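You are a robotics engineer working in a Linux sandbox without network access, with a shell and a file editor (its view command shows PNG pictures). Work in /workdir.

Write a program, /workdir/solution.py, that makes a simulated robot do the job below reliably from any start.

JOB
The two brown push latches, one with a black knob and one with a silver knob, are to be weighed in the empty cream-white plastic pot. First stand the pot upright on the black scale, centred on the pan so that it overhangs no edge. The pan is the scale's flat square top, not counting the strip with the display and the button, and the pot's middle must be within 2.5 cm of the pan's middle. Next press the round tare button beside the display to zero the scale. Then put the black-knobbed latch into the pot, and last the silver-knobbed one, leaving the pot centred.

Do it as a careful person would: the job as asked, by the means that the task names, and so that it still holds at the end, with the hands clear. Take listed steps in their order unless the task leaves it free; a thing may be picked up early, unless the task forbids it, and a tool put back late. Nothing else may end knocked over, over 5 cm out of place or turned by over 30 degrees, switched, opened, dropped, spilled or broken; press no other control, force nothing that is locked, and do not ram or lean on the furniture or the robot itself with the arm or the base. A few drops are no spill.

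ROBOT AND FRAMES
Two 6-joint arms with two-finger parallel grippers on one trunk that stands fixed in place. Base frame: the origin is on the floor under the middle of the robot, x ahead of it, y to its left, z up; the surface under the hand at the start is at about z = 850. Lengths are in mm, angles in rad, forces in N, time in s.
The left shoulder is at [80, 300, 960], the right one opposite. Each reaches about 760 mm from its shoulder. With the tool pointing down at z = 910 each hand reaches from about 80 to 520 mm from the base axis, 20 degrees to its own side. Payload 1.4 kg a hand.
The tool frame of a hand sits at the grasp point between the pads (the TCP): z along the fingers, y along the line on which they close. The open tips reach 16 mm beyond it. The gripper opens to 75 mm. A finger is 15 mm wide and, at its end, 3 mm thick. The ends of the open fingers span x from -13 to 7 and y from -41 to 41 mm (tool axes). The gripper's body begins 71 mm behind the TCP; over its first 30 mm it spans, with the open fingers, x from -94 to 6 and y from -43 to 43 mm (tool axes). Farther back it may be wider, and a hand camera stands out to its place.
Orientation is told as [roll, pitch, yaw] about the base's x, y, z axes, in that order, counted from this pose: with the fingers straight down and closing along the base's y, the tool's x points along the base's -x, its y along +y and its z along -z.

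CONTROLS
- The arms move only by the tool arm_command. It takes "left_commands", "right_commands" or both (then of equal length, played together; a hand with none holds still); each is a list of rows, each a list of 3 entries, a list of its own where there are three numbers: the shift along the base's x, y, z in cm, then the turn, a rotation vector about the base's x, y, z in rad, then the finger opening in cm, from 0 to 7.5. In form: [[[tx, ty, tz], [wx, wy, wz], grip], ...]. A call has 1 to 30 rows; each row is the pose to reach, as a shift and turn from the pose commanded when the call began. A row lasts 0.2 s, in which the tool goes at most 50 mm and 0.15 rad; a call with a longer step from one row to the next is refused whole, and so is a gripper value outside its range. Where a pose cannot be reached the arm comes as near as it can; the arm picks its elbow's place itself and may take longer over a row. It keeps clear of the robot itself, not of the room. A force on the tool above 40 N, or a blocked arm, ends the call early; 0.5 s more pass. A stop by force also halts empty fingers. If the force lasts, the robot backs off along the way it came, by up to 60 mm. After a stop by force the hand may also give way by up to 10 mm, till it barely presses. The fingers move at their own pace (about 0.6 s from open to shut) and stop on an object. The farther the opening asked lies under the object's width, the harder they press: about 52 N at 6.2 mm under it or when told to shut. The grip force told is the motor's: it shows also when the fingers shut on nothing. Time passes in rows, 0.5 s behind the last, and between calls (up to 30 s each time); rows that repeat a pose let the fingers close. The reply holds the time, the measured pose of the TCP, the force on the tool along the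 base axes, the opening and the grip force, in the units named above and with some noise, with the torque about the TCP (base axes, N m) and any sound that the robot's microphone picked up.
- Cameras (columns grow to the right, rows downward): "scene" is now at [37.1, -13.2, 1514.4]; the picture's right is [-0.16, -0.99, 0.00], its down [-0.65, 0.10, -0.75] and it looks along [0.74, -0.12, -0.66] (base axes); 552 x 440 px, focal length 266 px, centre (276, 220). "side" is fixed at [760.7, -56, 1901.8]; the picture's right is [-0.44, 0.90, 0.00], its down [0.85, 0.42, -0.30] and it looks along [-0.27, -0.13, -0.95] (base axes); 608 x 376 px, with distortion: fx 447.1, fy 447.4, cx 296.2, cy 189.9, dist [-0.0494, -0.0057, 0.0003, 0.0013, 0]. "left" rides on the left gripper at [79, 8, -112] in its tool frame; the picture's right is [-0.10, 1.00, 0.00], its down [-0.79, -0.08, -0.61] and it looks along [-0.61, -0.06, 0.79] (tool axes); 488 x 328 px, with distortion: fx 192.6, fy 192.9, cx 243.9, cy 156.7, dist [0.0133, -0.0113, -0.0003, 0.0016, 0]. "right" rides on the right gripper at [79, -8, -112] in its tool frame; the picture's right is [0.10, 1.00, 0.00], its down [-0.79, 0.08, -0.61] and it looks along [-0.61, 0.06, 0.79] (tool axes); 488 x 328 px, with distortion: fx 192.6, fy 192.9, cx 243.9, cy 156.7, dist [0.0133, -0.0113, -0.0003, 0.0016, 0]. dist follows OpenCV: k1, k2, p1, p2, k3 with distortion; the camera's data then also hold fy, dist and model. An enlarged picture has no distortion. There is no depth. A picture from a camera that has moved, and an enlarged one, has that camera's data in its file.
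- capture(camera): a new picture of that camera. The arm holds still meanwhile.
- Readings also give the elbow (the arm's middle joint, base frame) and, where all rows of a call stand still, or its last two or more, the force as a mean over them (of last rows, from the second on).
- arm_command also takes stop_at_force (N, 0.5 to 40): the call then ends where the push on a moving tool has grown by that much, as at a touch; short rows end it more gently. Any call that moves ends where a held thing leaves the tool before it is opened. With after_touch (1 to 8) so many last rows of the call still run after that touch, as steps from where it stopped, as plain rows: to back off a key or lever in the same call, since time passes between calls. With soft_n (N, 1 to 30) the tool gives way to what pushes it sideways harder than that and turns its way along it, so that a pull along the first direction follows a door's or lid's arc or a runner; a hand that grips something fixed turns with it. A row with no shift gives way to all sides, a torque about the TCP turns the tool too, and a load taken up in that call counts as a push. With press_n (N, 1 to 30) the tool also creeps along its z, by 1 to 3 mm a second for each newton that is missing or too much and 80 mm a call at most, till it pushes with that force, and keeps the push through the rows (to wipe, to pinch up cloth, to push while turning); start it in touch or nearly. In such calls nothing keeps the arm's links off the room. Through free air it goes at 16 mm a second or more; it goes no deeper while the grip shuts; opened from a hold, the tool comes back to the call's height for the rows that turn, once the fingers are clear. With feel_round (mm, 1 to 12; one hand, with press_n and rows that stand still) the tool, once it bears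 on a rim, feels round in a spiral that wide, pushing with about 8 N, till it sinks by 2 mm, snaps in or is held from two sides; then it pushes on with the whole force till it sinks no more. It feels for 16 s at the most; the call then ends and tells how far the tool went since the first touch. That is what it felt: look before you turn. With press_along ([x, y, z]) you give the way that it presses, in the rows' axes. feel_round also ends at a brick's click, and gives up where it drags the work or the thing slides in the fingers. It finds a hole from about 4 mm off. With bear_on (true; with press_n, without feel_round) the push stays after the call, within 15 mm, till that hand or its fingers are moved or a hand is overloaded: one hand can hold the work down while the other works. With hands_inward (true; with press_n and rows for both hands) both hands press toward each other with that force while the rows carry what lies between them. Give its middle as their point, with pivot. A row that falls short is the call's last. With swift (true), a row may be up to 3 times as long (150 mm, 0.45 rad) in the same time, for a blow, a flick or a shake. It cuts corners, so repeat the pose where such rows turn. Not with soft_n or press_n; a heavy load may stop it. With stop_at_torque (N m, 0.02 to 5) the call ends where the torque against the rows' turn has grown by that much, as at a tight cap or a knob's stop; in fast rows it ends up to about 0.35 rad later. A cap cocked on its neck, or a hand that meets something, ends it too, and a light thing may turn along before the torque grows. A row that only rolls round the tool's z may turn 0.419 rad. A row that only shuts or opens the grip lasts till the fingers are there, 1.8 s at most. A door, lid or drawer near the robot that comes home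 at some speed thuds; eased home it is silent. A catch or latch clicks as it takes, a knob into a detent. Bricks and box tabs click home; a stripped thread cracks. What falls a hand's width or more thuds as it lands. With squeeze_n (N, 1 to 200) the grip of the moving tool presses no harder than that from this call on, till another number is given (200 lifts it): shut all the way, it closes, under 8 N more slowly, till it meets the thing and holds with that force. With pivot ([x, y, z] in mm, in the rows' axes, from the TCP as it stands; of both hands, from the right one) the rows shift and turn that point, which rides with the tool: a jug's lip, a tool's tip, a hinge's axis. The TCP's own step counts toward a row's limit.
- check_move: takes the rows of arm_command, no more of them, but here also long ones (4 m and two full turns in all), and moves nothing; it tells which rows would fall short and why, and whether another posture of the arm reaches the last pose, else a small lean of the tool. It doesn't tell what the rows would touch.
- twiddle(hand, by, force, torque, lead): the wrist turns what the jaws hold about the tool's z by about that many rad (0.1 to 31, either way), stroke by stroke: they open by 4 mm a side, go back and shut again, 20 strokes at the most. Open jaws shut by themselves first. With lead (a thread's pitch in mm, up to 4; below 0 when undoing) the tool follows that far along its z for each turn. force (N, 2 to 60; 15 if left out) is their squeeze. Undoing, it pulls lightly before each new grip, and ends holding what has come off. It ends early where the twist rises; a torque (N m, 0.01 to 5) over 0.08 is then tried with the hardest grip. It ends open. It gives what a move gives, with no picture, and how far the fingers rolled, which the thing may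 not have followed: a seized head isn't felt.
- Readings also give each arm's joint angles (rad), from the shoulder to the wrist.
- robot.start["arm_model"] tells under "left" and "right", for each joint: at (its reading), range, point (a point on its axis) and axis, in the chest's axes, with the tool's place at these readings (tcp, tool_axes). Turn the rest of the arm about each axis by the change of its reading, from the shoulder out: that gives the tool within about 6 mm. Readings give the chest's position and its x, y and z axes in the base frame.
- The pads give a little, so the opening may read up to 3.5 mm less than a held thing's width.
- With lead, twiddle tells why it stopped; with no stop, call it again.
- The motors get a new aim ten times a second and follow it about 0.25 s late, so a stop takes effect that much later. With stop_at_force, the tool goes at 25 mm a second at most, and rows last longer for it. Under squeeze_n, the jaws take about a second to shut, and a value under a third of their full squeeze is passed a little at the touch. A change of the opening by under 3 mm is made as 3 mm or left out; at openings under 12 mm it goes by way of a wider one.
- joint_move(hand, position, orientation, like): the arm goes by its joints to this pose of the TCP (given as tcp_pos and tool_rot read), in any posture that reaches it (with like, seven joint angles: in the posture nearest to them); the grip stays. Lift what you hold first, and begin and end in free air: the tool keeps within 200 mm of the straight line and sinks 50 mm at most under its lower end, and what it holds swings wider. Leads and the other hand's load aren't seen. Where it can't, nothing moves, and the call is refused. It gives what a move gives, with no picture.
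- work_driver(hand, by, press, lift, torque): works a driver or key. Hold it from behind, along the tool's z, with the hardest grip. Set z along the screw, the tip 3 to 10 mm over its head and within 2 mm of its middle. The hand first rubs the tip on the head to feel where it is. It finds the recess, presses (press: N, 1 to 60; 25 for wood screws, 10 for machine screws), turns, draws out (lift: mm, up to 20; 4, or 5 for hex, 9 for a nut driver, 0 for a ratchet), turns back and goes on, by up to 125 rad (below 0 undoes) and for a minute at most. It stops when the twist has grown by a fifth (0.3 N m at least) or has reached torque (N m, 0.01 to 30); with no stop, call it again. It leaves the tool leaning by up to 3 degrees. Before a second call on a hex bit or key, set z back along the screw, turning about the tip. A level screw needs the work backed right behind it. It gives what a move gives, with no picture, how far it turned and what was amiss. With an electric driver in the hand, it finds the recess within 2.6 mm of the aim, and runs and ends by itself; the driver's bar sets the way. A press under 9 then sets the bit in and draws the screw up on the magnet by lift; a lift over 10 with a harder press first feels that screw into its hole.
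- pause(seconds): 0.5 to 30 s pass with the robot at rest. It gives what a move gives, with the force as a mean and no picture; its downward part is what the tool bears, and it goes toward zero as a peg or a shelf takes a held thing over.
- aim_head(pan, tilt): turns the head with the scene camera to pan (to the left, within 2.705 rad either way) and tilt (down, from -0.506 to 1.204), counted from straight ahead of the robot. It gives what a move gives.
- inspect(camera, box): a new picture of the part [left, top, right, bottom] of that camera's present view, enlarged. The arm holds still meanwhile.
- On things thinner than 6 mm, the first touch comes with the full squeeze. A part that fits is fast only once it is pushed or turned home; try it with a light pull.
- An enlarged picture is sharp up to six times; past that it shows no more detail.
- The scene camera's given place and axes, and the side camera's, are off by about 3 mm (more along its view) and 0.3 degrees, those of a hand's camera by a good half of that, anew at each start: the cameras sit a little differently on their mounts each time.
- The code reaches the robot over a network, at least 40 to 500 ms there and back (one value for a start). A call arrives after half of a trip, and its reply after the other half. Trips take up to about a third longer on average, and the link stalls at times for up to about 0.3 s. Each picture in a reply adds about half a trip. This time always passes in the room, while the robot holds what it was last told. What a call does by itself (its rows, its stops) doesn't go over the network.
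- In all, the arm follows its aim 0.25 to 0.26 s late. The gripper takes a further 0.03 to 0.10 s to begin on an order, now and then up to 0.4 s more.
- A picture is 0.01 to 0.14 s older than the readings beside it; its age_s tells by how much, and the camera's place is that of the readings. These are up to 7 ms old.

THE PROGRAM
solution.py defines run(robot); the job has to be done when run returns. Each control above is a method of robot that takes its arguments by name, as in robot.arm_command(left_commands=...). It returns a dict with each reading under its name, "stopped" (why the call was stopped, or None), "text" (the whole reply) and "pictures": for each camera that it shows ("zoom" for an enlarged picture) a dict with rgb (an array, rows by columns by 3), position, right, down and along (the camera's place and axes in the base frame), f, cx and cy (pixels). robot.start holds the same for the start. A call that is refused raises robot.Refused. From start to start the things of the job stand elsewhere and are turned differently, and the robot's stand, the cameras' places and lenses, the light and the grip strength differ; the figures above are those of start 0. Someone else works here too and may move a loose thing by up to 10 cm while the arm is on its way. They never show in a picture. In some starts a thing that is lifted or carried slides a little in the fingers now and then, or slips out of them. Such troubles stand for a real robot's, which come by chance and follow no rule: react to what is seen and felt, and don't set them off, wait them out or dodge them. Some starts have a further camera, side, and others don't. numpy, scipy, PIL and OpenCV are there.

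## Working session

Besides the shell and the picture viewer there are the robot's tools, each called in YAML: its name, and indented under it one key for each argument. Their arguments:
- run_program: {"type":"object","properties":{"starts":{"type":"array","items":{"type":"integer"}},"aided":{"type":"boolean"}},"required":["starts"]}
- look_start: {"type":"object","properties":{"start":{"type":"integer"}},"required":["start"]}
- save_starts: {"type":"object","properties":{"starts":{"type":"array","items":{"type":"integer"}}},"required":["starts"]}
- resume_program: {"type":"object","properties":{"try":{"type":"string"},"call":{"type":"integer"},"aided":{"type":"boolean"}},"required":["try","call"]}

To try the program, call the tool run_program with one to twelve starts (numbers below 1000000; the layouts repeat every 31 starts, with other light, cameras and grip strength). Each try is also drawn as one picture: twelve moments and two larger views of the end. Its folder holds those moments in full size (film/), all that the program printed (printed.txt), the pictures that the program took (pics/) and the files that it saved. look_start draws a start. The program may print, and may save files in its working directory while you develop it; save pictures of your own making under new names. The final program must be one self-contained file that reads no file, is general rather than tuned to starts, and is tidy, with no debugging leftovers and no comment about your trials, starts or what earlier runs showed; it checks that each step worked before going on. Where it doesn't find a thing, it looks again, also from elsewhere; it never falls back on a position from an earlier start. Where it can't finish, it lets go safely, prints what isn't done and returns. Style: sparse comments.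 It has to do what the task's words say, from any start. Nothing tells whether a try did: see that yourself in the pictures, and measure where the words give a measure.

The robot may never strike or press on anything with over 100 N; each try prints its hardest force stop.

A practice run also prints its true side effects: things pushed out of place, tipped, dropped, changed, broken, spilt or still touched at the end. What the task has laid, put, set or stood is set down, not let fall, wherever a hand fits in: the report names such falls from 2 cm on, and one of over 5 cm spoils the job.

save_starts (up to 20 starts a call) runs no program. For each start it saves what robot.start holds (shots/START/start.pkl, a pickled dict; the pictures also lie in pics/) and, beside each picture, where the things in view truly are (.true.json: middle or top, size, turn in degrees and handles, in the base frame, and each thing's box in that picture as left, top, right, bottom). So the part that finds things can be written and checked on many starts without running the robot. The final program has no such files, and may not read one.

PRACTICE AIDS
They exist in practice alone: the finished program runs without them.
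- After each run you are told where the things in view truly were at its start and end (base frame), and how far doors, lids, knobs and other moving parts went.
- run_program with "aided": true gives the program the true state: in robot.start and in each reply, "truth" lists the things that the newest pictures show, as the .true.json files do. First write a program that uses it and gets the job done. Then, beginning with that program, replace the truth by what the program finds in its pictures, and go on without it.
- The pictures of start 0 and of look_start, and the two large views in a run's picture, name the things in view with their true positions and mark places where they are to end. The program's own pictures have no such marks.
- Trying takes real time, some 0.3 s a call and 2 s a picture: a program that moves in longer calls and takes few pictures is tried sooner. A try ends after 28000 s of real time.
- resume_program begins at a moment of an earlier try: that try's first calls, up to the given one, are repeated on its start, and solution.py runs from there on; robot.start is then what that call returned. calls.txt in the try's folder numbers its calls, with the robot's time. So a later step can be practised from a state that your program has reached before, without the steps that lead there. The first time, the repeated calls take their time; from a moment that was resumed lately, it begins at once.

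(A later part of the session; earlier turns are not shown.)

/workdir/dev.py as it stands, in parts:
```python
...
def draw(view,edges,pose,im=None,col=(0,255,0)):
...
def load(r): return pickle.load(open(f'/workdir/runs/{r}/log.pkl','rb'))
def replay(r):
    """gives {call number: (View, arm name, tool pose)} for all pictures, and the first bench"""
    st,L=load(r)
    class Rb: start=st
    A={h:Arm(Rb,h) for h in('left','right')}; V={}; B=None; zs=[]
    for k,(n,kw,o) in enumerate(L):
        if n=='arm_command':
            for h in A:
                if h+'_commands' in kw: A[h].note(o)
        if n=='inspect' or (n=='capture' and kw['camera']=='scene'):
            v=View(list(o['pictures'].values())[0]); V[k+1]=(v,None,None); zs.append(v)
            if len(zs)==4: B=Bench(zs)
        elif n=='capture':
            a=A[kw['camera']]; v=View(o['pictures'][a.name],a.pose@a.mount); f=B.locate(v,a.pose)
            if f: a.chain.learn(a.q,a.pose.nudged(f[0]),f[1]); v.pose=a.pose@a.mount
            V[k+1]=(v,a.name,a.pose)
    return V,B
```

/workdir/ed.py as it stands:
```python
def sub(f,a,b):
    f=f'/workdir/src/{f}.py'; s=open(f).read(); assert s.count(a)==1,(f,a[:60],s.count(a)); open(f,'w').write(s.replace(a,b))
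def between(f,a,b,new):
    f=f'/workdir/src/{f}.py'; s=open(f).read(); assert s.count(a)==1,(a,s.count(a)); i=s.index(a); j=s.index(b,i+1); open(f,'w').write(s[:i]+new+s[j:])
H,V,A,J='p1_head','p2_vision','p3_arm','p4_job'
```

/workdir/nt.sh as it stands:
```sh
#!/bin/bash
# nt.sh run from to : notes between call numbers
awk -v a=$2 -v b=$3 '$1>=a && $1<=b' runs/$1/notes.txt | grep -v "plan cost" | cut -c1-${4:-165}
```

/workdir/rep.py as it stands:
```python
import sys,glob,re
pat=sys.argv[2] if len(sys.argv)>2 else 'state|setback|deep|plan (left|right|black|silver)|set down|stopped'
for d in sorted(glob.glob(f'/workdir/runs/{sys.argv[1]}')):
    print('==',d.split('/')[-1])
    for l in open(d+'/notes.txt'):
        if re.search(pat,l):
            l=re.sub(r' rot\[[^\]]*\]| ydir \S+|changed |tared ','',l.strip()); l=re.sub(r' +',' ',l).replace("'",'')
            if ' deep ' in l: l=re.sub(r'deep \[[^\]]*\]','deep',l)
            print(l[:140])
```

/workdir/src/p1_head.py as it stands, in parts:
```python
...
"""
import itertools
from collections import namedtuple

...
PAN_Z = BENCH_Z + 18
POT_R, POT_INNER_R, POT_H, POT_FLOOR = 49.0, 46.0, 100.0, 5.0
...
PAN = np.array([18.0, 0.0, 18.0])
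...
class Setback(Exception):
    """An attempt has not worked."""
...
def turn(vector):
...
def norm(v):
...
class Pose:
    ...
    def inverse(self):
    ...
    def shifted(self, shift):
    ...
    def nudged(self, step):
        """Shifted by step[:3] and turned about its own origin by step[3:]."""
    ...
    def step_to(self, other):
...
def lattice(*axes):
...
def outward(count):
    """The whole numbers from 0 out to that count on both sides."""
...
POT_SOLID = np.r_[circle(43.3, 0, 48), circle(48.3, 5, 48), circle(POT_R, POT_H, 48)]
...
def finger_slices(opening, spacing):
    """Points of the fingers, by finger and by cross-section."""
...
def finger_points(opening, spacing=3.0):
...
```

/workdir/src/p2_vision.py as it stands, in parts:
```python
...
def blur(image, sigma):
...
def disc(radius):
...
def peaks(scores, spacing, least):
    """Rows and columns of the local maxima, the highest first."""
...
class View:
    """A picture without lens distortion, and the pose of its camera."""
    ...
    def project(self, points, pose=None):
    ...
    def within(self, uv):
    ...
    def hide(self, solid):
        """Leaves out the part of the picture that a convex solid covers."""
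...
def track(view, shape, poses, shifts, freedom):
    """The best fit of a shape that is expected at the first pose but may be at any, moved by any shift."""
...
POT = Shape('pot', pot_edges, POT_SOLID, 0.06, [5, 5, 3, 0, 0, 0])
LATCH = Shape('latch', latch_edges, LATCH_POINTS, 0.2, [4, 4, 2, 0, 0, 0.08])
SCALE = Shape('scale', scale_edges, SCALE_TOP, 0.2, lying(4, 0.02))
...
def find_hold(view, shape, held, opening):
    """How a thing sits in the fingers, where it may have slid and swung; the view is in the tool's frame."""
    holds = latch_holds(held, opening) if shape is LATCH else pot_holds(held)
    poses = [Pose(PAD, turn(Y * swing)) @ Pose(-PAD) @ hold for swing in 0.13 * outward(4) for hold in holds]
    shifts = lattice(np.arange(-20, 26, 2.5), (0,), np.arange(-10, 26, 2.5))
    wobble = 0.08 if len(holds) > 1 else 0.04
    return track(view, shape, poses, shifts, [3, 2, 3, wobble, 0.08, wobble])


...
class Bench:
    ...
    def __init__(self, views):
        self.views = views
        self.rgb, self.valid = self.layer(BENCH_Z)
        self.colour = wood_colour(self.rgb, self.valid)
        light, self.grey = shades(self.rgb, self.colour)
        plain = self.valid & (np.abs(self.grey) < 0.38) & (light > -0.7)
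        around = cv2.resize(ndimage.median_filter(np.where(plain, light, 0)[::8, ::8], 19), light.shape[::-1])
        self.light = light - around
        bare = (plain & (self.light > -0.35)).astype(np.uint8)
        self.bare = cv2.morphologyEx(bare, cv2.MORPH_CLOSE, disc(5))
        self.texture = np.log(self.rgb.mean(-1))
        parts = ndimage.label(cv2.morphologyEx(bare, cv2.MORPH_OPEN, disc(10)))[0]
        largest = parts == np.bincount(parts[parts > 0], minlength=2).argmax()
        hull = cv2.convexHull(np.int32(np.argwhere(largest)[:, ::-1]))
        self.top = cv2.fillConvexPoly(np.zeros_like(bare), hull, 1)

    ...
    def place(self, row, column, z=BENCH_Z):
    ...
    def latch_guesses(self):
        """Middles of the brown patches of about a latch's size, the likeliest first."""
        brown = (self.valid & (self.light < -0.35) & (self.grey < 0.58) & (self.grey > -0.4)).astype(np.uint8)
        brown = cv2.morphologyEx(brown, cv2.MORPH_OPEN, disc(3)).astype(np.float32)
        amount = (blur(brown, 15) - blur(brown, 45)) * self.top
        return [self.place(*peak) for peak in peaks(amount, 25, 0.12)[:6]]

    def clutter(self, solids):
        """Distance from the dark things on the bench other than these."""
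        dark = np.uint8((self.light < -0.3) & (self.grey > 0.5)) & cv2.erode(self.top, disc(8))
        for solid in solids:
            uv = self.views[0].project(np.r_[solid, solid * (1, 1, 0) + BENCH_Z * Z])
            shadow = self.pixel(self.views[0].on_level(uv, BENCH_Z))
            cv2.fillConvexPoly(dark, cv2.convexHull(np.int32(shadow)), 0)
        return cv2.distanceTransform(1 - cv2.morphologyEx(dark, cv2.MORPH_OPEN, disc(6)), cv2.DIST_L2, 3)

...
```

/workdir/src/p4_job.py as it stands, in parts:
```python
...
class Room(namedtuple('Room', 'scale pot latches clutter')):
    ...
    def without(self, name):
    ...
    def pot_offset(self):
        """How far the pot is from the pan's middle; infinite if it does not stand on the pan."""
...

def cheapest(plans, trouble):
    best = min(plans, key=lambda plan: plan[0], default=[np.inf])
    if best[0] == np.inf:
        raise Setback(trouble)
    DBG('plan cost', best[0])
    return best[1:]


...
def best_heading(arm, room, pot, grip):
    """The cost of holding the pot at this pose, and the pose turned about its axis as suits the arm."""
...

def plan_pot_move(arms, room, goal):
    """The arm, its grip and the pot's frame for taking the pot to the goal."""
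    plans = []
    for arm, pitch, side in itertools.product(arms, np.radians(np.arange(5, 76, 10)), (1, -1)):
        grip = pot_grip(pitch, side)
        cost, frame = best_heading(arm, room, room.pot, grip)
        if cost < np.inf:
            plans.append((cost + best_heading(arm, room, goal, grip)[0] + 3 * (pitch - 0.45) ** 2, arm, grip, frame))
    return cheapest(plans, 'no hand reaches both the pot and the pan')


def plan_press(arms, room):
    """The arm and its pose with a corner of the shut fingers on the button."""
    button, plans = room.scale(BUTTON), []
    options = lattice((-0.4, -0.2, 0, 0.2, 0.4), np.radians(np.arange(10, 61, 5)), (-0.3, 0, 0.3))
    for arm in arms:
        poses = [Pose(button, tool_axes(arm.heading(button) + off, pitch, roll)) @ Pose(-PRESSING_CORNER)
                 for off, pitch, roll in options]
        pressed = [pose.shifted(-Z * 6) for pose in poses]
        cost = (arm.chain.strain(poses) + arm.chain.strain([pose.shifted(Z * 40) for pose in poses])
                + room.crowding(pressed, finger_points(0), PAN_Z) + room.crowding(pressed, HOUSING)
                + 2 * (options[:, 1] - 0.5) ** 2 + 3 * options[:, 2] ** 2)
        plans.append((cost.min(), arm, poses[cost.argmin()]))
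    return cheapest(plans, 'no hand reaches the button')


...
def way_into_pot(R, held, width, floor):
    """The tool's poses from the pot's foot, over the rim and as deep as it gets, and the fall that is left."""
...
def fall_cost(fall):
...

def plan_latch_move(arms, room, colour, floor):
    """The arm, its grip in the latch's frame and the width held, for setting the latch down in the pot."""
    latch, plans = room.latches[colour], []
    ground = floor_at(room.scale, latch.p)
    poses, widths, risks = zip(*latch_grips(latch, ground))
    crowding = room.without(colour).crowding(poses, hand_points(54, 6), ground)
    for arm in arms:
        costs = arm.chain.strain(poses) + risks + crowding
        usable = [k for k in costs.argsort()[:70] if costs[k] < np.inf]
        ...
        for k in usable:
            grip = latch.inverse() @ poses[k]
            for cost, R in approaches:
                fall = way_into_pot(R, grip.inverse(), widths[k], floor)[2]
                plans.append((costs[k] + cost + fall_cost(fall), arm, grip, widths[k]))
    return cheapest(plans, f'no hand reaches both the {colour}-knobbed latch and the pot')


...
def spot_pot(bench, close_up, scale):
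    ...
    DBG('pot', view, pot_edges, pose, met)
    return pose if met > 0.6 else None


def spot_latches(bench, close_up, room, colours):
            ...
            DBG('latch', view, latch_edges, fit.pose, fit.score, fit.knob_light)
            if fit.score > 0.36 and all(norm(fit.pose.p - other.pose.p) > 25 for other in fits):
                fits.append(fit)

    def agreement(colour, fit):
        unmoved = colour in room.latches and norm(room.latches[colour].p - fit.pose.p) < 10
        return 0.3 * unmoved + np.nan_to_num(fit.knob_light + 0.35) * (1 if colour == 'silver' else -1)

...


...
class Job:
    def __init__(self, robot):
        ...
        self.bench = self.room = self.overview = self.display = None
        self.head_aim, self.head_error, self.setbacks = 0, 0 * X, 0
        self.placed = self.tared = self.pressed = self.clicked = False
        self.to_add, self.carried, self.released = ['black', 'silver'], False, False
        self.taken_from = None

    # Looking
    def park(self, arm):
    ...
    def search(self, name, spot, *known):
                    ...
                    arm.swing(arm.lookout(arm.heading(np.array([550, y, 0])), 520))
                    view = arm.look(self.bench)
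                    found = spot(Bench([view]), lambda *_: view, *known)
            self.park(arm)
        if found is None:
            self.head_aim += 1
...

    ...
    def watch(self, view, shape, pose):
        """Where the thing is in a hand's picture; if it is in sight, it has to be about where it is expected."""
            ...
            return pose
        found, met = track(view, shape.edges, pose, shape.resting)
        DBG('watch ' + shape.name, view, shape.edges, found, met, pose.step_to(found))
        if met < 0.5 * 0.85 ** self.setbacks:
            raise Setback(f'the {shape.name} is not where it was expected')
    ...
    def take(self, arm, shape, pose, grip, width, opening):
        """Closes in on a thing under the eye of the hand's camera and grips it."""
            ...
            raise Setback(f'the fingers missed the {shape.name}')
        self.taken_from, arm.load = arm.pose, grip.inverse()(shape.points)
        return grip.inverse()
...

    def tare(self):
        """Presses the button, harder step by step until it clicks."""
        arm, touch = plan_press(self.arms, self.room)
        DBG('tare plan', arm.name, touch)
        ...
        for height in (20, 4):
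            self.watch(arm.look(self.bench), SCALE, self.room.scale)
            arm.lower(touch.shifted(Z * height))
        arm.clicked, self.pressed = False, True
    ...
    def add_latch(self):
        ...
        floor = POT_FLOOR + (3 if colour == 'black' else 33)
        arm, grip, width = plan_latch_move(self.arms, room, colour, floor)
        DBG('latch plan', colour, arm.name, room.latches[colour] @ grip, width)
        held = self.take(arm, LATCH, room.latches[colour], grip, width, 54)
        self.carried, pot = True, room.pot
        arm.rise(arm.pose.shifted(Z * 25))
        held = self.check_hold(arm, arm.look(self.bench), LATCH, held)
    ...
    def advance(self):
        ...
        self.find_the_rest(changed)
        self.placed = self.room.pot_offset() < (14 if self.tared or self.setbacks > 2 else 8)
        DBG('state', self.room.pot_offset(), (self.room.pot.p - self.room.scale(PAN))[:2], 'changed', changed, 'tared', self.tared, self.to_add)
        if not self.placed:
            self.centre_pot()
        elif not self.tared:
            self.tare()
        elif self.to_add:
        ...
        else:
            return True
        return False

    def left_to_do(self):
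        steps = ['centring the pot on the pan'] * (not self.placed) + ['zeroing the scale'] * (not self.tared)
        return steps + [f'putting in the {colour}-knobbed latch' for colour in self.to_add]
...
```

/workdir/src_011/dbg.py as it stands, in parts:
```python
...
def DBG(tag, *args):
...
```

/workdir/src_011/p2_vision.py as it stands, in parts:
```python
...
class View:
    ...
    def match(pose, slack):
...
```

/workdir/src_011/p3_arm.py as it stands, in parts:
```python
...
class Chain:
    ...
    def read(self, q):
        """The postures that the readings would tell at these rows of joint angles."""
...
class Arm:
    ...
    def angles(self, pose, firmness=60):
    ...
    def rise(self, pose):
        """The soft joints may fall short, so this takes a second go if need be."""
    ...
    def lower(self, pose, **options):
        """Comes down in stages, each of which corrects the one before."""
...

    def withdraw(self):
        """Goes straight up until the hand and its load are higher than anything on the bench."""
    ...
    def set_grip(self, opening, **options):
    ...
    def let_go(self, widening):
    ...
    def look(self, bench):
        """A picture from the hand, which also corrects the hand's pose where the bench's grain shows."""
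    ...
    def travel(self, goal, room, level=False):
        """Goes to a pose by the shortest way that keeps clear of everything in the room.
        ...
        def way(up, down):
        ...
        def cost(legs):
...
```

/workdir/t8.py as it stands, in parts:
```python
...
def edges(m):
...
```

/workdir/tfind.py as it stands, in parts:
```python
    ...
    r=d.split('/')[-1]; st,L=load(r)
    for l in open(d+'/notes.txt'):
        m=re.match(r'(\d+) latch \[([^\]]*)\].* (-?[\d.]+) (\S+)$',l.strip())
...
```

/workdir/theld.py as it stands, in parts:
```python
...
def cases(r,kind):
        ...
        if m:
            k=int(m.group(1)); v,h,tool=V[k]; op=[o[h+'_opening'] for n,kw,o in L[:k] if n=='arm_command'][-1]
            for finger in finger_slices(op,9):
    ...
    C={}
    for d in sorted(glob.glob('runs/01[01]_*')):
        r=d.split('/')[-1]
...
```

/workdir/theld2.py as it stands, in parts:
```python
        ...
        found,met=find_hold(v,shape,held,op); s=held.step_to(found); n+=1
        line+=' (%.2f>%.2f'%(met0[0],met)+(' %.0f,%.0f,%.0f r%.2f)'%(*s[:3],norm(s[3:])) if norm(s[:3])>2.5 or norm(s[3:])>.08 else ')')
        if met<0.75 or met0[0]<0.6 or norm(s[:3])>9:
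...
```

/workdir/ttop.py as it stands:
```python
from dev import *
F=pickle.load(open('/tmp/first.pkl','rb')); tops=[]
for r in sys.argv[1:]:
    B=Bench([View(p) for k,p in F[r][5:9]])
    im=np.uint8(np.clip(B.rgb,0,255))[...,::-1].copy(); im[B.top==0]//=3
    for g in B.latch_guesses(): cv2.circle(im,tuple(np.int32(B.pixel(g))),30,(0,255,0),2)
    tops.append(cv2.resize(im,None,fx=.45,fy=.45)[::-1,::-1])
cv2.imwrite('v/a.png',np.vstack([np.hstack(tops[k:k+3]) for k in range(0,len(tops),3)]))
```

View /workdir/v/a.png

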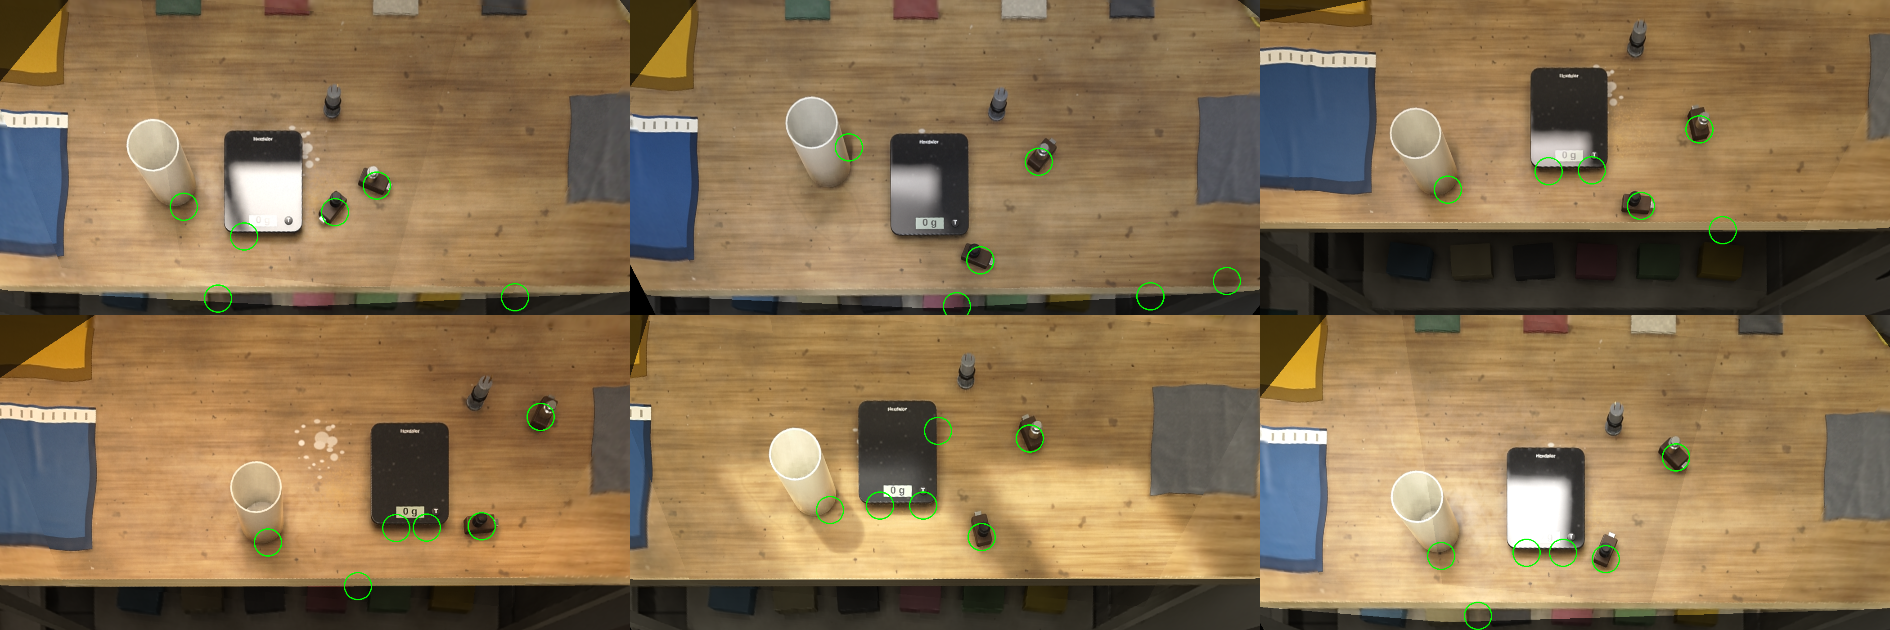

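```bash
cd /workdir && python - <<'E'
from ed import *
sub(V,'''    return track(view, shape, poses, shifts, [3, 2, 3, wobble, 0.08, wobble])
''','''    pose, met = track(view, shape, poses, shifts, [3, 2, 3, wobble, 0.08, wobble])
    if shape is POT:
        pose.R = turn(np.cross(held.R[:, 2], pose.R[:, 2])) @ held.R
    return pose, met
''')
sub(V,'''        parts = ndimage.label(cv2.morphologyEx(bare, cv2.MORPH_OPEN, disc(10)))[0]
''','''        parts = ndimage.label(cv2.morphologyEx(self.bare[::4, ::4], cv2.MORPH_OPEN, disc(14)))[0]
''')
sub(V,'''np.int32(np.argwhere(largest)[:, ::-1]))
        self.top = cv2.fillConvexPoly(np.zeros_like(bare), hull, 1)''','''np.int32(4 * np.argwhere(largest)[:, ::-1]))
        self.top = cv2.erode(cv2.fillConvexPoly(np.zeros_like(bare), hull, 1), disc(12))''')
sub(V,'''        amount = (blur(brown, 15) - blur(brown, 45)) * self.top
        return [self.place(*peak) for peak in peaks(amount, 25, 0.12)[:6]]''','''        amount = blur(brown * self.top, 15) - blur(brown, 45)
        return [self.place(*peak) for peak in peaks(amount, 25, 0.1)[:8]]''')
sub(V,"cv2.erode(self.top, disc(8))","self.top")

sub(J,'''def cheapest(plans, trouble):
    best = min(plans, key=lambda plan: plan[0], default=[np.inf])
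''','''def cheapest(plans, trouble, doubt=0):
    """The plan of least cost; doubt blurs the costs, so that a failed plan is not tried for ever."""
    chance = np.random.default_rng(doubt)
    best = min(plans, key=lambda plan: plan[0] + max(doubt - 1, 0) * chance.random(), default=[np.inf])
''')
sub(J,'''def plan_pot_move(arms, room, goal):
    """The arm, its grip and the pot's frame for taking the pot to the goal."""''','''def plan_pot_move(arms, room, goal, doubt):
    """The arm, its grip and the pot's frames before and after taking it to the goal."""''')
sub(J,'''            plans.append((cost + best_heading(arm, room, goal, grip)[0] + 3 * (pitch - 0.45) ** 2, arm, grip, frame))
    return cheapest(plans, 'no hand reaches both the pot and the pan')''','''            further_cost, end = best_heading(arm, room, goal, grip)
            plans.append((cost + further_cost + 3 * (pitch - 0.45) ** 2, arm, grip, frame, end))
    return cheapest(plans, 'no hand reaches both the pot and the pan', doubt)''')
sub(J,"def plan_press(arms, room):","def plan_press(arms, room, doubt):")
sub(J,'''        plans.append((cost.min(), arm, poses[cost.argmin()]))
    return cheapest(plans, 'no hand reaches the button')''','''        plans += [(c, arm, pose) for c, pose in zip(cost, poses)]
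    return cheapest(plans, 'no hand reaches the button', doubt)''')
sub(J,"def plan_latch_move(arms, room, colour, floor):","def plan_latch_move(arms, room, colour, floor, doubt):")
sub(J,'''            for cost, R in approaches:
                fall = way_into_pot(R, grip.inverse(), widths[k], floor)[2]
                plans.append((costs[k] + cost + fall_cost(fall), arm, grip, widths[k]))
    return cheapest(plans, f'no hand reaches both the {colour}-knobbed latch and the pot')''','''            release = [cost + fall_cost(way_into_pot(R, grip.inverse(), widths[k], floor)[2]) for cost, R in approaches]
            plans.append((costs[k] + min(release, default=np.inf), arm, grip, widths[k]))
    return cheapest(plans, f'no hand reaches both the {colour}-knobbed latch and the pot', doubt)''')
sub(J,"return pose if met > 0.6 else None","return pose if met > 0.68 else None")
sub(J,"if fit.score > 0.36 and","if fit.score > 0.5 and")
sub(J,"np.nan_to_num(fit.knob_light + 0.35)","np.nan_to_num(fit.knob_light - 0.42)")
sub(J,"        self.head_aim, self.head_error, self.setbacks = 0, 0 * X, 0\n","        self.head_aim, self.head_error, self.setbacks, self.centrings = 0, 0 * X, 0, 0\n")
sub(J,"        self.taken_from = None\n","        self.refuge = None\n")
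sub(J,"        found, met = track(view, shape.edges, pose, shape.resting)\n","        found, met = track(view, shape, [pose], lattice(2.5 * outward(6), 2.5 * outward(6), (0,)), shape.freedom)\n")
sub(J,"if met < 0.5 * 0.85 ** self.setbacks:","if met < 0.55 * 0.88 ** min(self.setbacks, 3):")
between(J,"        self.taken_from, arm.load = arm.pose","    def tare(self)",'''        held = arm.pose.inverse() @ Pose(pose.p, (arm.pose @ grip.inverse()).R)
        arm.load = held(shape.points)
        self.refuge = arm.pose, pose(shape.points)[:, 2].min()
        return held

    def check_hold(self, arm, view, shape, held):
        """How the thing sits in the fingers now; the pot has to be held by more than their tips."""
        if not arm.holding:
            raise Setback(f'the {shape.name} has slipped out')
        in_hand = copy.copy(view)
        in_hand.pose = arm.mount
        found, met = find_hold(in_hand, shape, held, arm.opening)
        DBG('held ' + shape.name, view, shape.edges, arm.pose @ found, met, held.step_to(found))
        held = found if met > 0.5 else held
        arm.load = held(shape.points)
        view.hide(arm.pose(arm.load))
        if shape is POT:
            depth = POT_H - held.inverse()(finger_points(0))[:, 2].min()
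            DBG('pot depth', depth, 'tilt', np.degrees(np.arccos((arm.pose @ held).R[2, 2])))
            if depth < 7 or arm.opening < 2:
                raise Setback('the pot has slid down in the fingers')
        return held

    def recover(self):
        """Puts down what a hand still holds, and takes the hands out of the way."""
        self.setbacks += 1
        for arm in self.arms:
            try:
                if len(arm.load):
                    arm.set_grip(0)
                if len(arm.load) and arm.holding:
                    pose, floor = self.refuge
                    if norm((pose.p - arm.pose.p)[:2]) > 15:
                        room = self.room.without('pot' if len(arm.load) == len(POT_SOLID) else self.to_add[0])
                        if room.pot:
                            arm.withdraw()
                        arm.travel(arm.resting(pose, floor + 20), room, level=True)
                    arm.lower(arm.resting(pose, floor - 1))
            except Setback as reason:
                print(f'While putting down: {reason}')
            try:
                if len(arm.load):
                    arm.let_go(20)
                self.park(arm)
            except Setback as reason:
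                print(f'While clearing the hands: {reason}')

    # The steps

    def centre_pot(self):
        """Carries the pot to the pan's middle, or slides it there if it stands on the pan already."""
        room, middle = self.room, self.room.scale(PAN)
        arm, grip, pot, goal = plan_pot_move(self.arms, room, Pose(middle), self.setbacks)
        DBG('pot plan', arm.name, pot @ grip)
        held = self.take(arm, POT, pot, grip, POT_R - POT_INNER_R, 45)
        if room.pot_offset() < np.inf:
            goal, heights = Pose(middle, pot.R), (0, -1.5)
        else:
            heights = (10, -1.5)
            arm.rise(arm.resting(arm.pose, max(PAN_Z, self.refuge[1]) + 18))
            held = self.check_hold(arm, arm.look(self.bench), POT, held)
            arm.travel(arm.resting(goal @ held.inverse(), PAN_Z + 20), room.without('pot'), level=True)
        for height in heights:
            self.refuge, view = (arm.pose, PAN_Z), arm.look(self.bench)
            held = self.check_hold(arm, view, POT, held)
            self.watch(view, SCALE, room.scale)
            arm.lower(arm.resting(goal @ held.inverse(), PAN_Z + height))
        DBG('set down', (arm.pose @ held).p - middle)
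        arm.let_go(24)
        self.centrings += 1

''')
sub(J,"plan_press(self.arms, self.room)","plan_press(self.arms, self.room, self.setbacks)")
sub(J,"plan_latch_move(self.arms, room, colour, floor)","plan_latch_move(self.arms, room, colour, floor, self.setbacks)")
sub(J,"        self.carried, pot = True, room.pot\n","        self.carried, pot, width = True, room.pot, arm.opening + 1\n")
sub(J,"(14 if self.tared or self.setbacks > 2 else 8)","(18 if self.centrings > 3 else 14 if self.tared or self.centrings > 1 else 9)")
sub(J,'''        else:
            return True
        return False
''','''        else:
            return True
        self.setbacks = 0
        return False
''')
sub(A,"    def withdraw(self):",'''    def resting(self, pose, level):
        """The pose as near as the arm comes to it, raised or lowered so that the load ends at that level."""
        pose = self.chain.pose(self.angles(pose))
        return pose.shifted(Z * (level - pose(self.load)[:, 2].min()))

    def withdraw(self):''')
sub(H,"import itertools\n","import copy\nimport itertools\n")
E
python ttop.py 011_start44 011_start41 011_start61 010_start7 011_start49 011_start48; python rep.py '011_start4[1389]' 'state|deep|set down'
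```

```text
== 011_start41
19 state inf [ 33.8 224.2] None False [black, silver]
45 set down [ 3.7 -0.4 1.1]
58 state 5.06 [ 3.7 -3.4] True False [black, silver]
85 state 5.06 [ 3.7 -3.4] True True [black, silver]
113 deep [ 0.3 -0.1 -2.3] lowest 18.19 tilt 55.54 mid 53.67
125 state 6.56 [ 4.3 -4.9] True True [silver]
153 state 6.56 [ 4.3 -4.9] False True [silver]
168 state 6.56 [ 4.3 -4.9] False True [silver]
196 deep [-1.1 1. -2.4] lowest 47.67 tilt 15.23 mid 62.88
207 state 6.33 [ 0.2 -6.3] True True []
== 011_start43
19 state inf [ 21.4 254.7] None False [black, silver]
48 set down [3.1 1. 0.5]
61 state 0.70 [ 0.2 -0.7] True False [black, silver]
86 state 0.70 [ 0.2 -0.7] True True [black, silver]
119 deep [ 0.4 -0.7 1.4] lowest 16.10 tilt 59.21 mid 52.98
131 state 11.06 [11. 1.2] True True [silver]
158 deep [-0.2 -0.1 -0.4] lowest 42.19 tilt 9.34 mid 54.14
169 state 10.92 [10.9 -0.1] True True []
== 011_start48
19 state inf [-80.4 242.3] None False [black, silver]
45 set down [ 1.2 -1.4 2.6]
58 state 4.37 [ 2.6 -3.5] True False [black, silver]
84 state 4.39 [ 2.7 -3.5] True True [black, silver]
100 state 4.38 [ 2.6 -3.5] False True [black, silver]
126 deep [ 0.9 -0.6 -1.9] lowest 21.21 tilt 59.67 mid 51.64
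138 state 8.76 [ 8.3 -2.9] True True [silver]
165 deep [ 1.2 0.8 -0.1] lowest 45.54 tilt 6.29 mid 56.28
176 state 9.98 [ 9.7 -2.2] True True []
== 011_start49
19 state inf [-99.8 184.4] None False [black, silver]
38 state inf [-99.8 184.5] False False [black, silver]
62 set down [ 0.6 -1.9 0. ]
75 state 3.51 [-0.8 -3.4] True False [black, silver]
103 state 67.15 [-66.8 -6.3] True True [black, silver]
120 set down [ 2.1 -0.3 0.5]
133 state 2.48 [ 1.4 -2. ] True True [black, silver]
157 deep [-0.5 0. -3.2] lowest 39.87 tilt 61.67 mid 69.54
170 state 6.15 [3.5 5. ] True True [silver]
197 deep [ 0.9 0.7 -0.6] lowest 60.09 tilt 25.20 mid 78.97
210 state 7.18 [0.4 7.2] True True []
```

View /workdir/v/a.png

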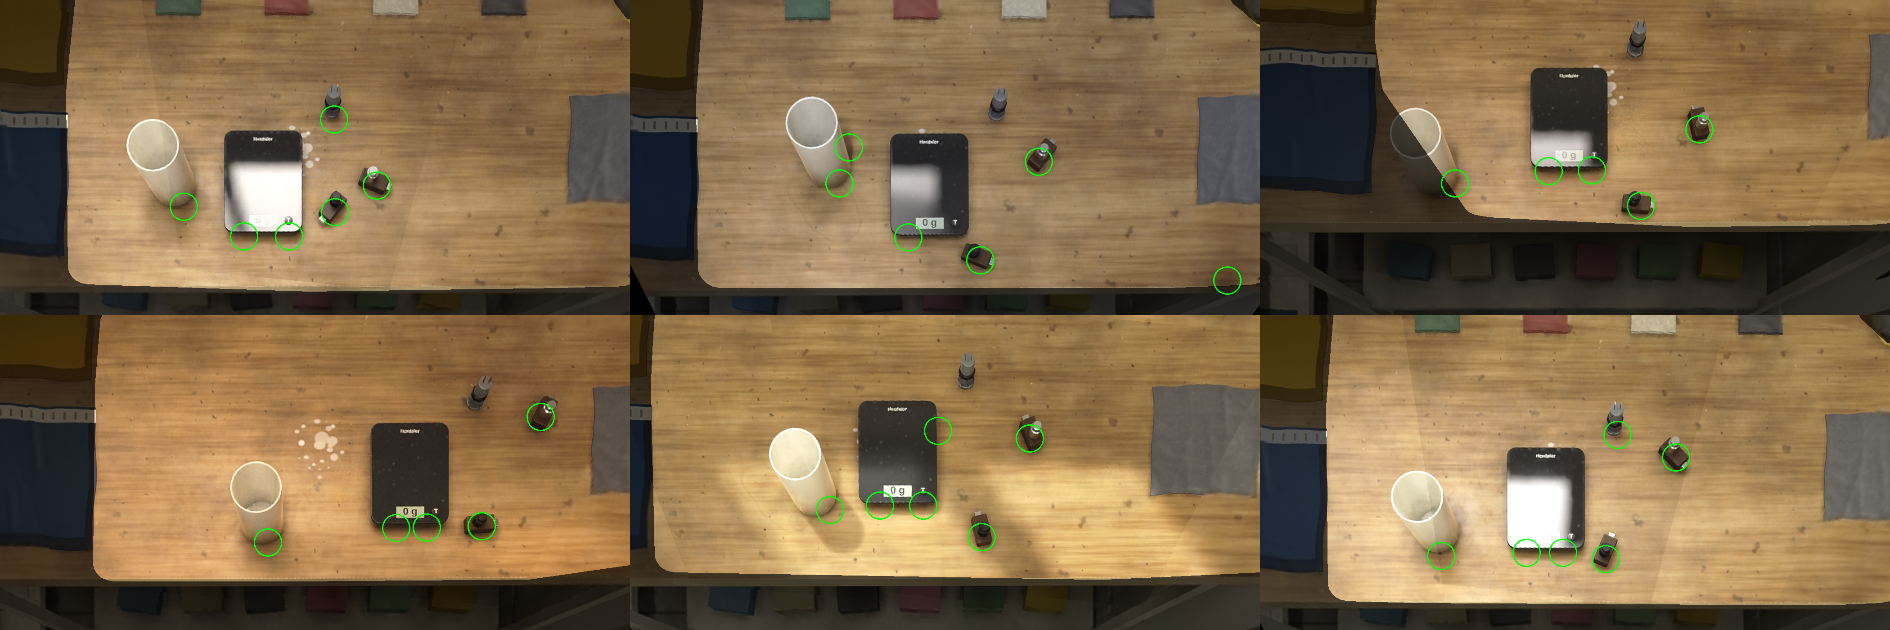

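```bash
cd /workdir && python - <<'E'
from ed import *
sub(V,"cv2.MORPH_OPEN, disc(14)))[0]","cv2.MORPH_OPEN, np.ones((5, 33), np.uint8)))[0]")
E
./nt.sh 011_start49 75 96 130 | grep -v "fix\|latch"; python - <<'E'
import pickle,cv2,numpy as np
st,L=pickle.load(open('/workdir/runs/011_start49/log.pkl','rb')); T=[]
for k in range(70,104):
    n,kw,o=L[k-1]
    if n=='capture' and kw['camera']!='scene' or k in(71,99):
        im=list(o['pictures'].values())[0]['rgb'][...,::-1].copy(); im=cv2.resize(im,(400,280)); cv2.putText(im,str(k),(2,14),0,0.5,(0,255,255),1); T.append(im)
T=T[:8]; T+=[0*T[0]]*(-len(T)%4); cv2.imwrite('/workdir/v/a.png',np.vstack([np.hstack(T[k:k+4]) for k in range(0,len(T),4)]))
E
```

```text
75 state 3.51 [-0.8 -3.4] changed True tared False ['black', 'silver']
75 tare plan right [528.9  -5.2 887. ] pitch 35 head 32 ydir 122/0
   76 t96 r n27 d[223.8 488.4  -3.7] g0 -> [423.1, -70.9, 1059.5] op 0.0 gf 45 F[-4. -3. -4.] 
   78 t100 r n14 d[-118.4   22.8    6.2] g0 -> [307.1, -47.5, 1059.0] op 0.0 gf 44 F[6. 5. 5.] 
   80 t104 r n16 d[ 227.    39.2 -135.2] g0 -> [531.7, -9.2, 933.2] op 0.0 gf 45 F[2. 2. 2.] 
81 watch scale [619.3  51.  850. ] rot[ 0. -0.  0.] 0.84 [ 0.23 -1.74  0.    0.    0.    0.  ]
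   82 t106 r n4 d[ -7.1  -1.9 -17.6] g0 -> [525.4, -10.5, 914.5] op 0.0 gf 44 F[-6. -3. -0.] 
   83 t107 r n3 d[ 4.5 -1.4 10.4] g0 -> [527.6, -10.4, 911.8] op 0.0 gf 45 F[ 1.  1. -1.] 
   84 t108 r n2 d[ 0.8 -0.6 -5. ] g0 -> [527.9, -10.6, 908.3] op 0.0 gf 45 F[5. 3. 1.] 
   85 t109 r n3 d[ -0.   -0.1 -10.6] g0 -> [529.7, -10.8, 910.1] op 0.0 gf 45 F[-3. -2. -0.] 
   86 t111 r n3 d[-3.9  1.1 -7.6] g0 -> [527.3, -10.8, 902.7] op 0.0 gf 45 F[-2. -0.  1.] 
87 watch scale [619.7  53.6 850. ] rot[-0. -0. -0.] 0.85 [ 0.61  0.93 -0.   -0.   -0.   -0.01]
   88 t112 r n2 d[ 0.8  0.6 -7.3] g0 -> [528.3, -9.9, 894.8] op 0.0 gf 44 F[1. 2. 2.] 
   89 t113 r n2 d[ 0.  -0.4 -4. ] g0 -> [528.2, -10.6, 891.3] op 0.0 gf 44 F[-0.  1.  1.] 
   90 t115 r n5 d[ -0.9   0.7 -11.2] g0 -> [528.5, -10.1, 883.5] op 0.0 gf 45 F[2. 1. 3.] heard: click
90 press [ 0.8 -0.4 -2.8] True
   91 t116 r n6 d[ 1.4  1.6 54.5] g0 -> [528.3, -10.1, 918.7] op 0.0 gf 44 F[ 0.  0. -2.] 
   92 t119 r n8 d[-0.5 -0.7 73.5] g0 -> [528.0, -10.6, 1005.7] op 0.0 gf 45 F[-2. -1. -0.] 
   93 t125 r n27 d[-333.4 -542.7   58.9] g0 -> [196.5, -553.9, 1060.9] op 0.0 gf 44 F[ 3. -4.  4.] 
```

View /workdir/v/a.png

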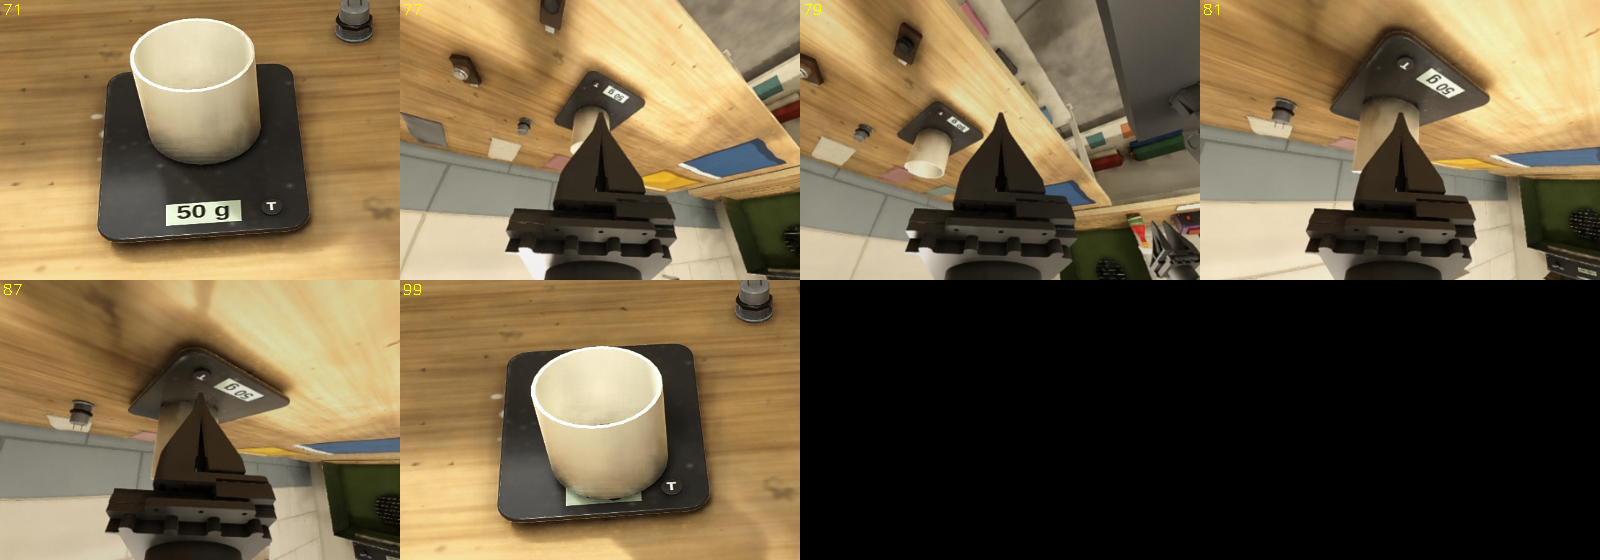

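```bash
cd /workdir && python - <<'E'
from ed import *
sub(J,'''            self.watch(arm.look(self.bench), SCALE, self.room.scale)
''','''            view = arm.look(self.bench)
            self.watch(view, SCALE, self.room.scale)
            self.watch(view, POT, self.room.pot)
''')
sub(J,'''        if not self.placed:
            self.centre_pot()
''','''        if not self.placed:
            self.tared &= len(self.to_add) < 2
            self.centre_pot()
''')
E
cat > twatch.py <<'E'
from dev import *
import re,os
def P(p,rv): return Pose(np.array(p.split(),float),turn(np.radians(np.array(rv.split(),float))))
if not os.path.exists('/tmp/watch.pkl'):
    C=[]
    for d in sorted(glob.glob('runs/01[01]_*')):
        r=d.split('/')[-1]; st,L=load(r)
        N=open(d+'/notes.txt').read().split('\n')
        if r[-2:] in('44','61'): continue
        V,B=replay(r); pot=None; tare=False
        for l in N:
            m=re.match(r'\d+ pot \[([^\]]*)\] rot\[([^\]]*)\]',l)
            if m: pot=P(*m.groups())
            if ' plan ' in l and 'cost' not in l: tare='tare' in l
            m=re.match(r'(\d+) watch (\w+) \[([^\]]*)\] rot\[([^\]]*)\] ([\d.]+) \[([^\]]*)\]',l)
            if not m: continue
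            k=int(m.group(1)); v,h,tool=V[k]; op=[o[h+'_opening'] for n,kw,o in L[:k] if n=='arm_command'][-1]
            for finger in finger_slices(op,9):
                for piece in zip(finger,finger[1:]): v.hide(tool(np.concatenate(piece)))
            e=P(m.group(3),m.group(4)).nudged(-np.array(m.group(6).split(),float)); vd=v.__dict__|{'pose':(v.pose.p,v.pose.R)}
            C.append((r,k,m.group(2),vd,(e.p,e.R),float(m.group(5)),np.array(m.group(6).split(),float)))
            if tare: C.append((r,k,'tarepot',vd,(pot.p,pot.R),1.0,np.zeros(6)))
    pickle.dump(C,open('/tmp/watch.pkl','wb'))
C=pickle.load(open('/tmp/watch.pkl','rb')); tiles=[]; stats={}
for r,k,kind,vd,e,met0,step0 in C:
    if kind=='scale': continue
    v=View.__new__(View); v.__dict__=dict(vd); v.pose=Pose(*vd['pose']); pose=Pose(*e); shape={'latch':LATCH,'scale':SCALE}.get(kind,POT)
    n=v.within(v.project(pose(shape.edges(v,pose)[:,:3]))).sum()
    if n<20: stats.setdefault(kind,[]).append(np.nan); continue
    found,met=track(v,shape,[pose],lattice(2.5*outward(6),2.5*outward(6),(0,)),shape.freedom); s=pose.step_to(found)
    stats.setdefault(kind,[]).append(met)
    if met<.6 or (norm(s[:3]-step0[:3])>4 and kind!='tarepot') or norm(s[:3])>9:
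        print(r[4:],k,kind,n,'%.2f>%.2f'%(met0,met),step0[:3],s[:3])
        im=cv2.resize(draw(v,shape.edges,found),(300,200),interpolation=cv2.INTER_AREA); cv2.putText(im,r[4:].replace('start','')+' %d %.2f'%(k,met),(2,194),0,0.5,(0,255,255),1); tiles.append(im)
for k,m in stats.items(): print(k,len(m),np.isnan(m).sum(),np.nanpercentile(m,[0,10,25,50]).round(2).tolist())
tiles=tiles[:24]; tiles+=[0*tiles[0]]*(-len(tiles)%6)
cv2.imwrite('v/a.png',np.vstack([np.hstack(tiles[k:k+6]) for k in range(0,len(tiles),6)]))
E
python twatch.py
```

```text
start20 91 latch 157 0.07>0.14 [-10.8  -5.2   1.1] [  1.2 -19.7   0.1]
start28 27 pot 37 0.99>0.50 [-3.5  0.7 -6.5] [-3.3  0.1 -0. ]
start6 25 pot 28 1.00>1.00 [ 1.5 -2.5  3.4] [ 2.9 -5.6  0.6]
start6 27 pot 34 1.00>1.00 [-0.3 -0.2 -0.5] [ 0.9 -3.3 -3.2]
start6 129 latch 118 0.74>0.74 [ 2.7  0.8 -4.7] [-1.2  2.9 -0.4]
start7 168 latch 112 0.72>0.71 [1.6 0.3 0.1] [-0.1  4.6 -0.5]
start41 137 latch 119 0.65>0.57 [ 1.3 -1.  -2.1] [ 2.  -0.8 -3.5]
start43 27 pot 46 0.63>0.49 [-2.1 -1.9 -6.9] [-1.9 -2.1  0.3]
start45 27 pot 41 0.78>0.39 [-1.4  2.6 -7.4] [-1.2  1.7 -0. ]
start45 89 latch 156 0.12>0.14 [ 9.4 -2.   1.1] [ 7.  -1.6  2.2]
start45 112 latch 150 0.69>0.63 [-2.   0.1 -2.4] [-0.7 -0.2  1.6]
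start48 25 pot 150 0.74>0.73 [-0.6  0.1  2.1] [ 1.4 -2.7  0.1]
start49 25 pot 111 0.47>0.46 [ 1.9 -0.7 -0.5] [ 1.6 -0.2 -0.2]
start49 42 pot 107 0.54>0.53 [-0.1  0.3  0.7] [-0.2  0.7  1. ]
start52 28 pot 124 0.69>0.67 [-0.1 -0.1  6.7] [ 0.9 -0.1 -0.9]
start52 32 pot 56 0.82>0.62 [ 0.1  0.8 -6.3] [ 0.6  0.5 -0.1]
start55 194 latch 130 0.63>0.70 [12.5 -2.2 -3.1] [-0.4 -1.9  0.9]
start55 198 latch 119 0.72>0.72 [-13.1   2.3   3.9] [-13.2   0.    4.2]
start55 211 pot 133 0.92>0.84 [ 1.9 -2.1  7.6] [ 1.4 -2.6  8.7]
start57 97 latch 157 0.80>0.76 [-1.1 -1.7  3.9] [0.1 0.4 0.1]
pot 113 0 [0.39, 0.66, 0.72, 0.79]
tarepot 32 5 [0.62, 0.66, 0.78, 0.88]
latch 113 0 [0.14, 0.7, 0.74, 0.79]
```

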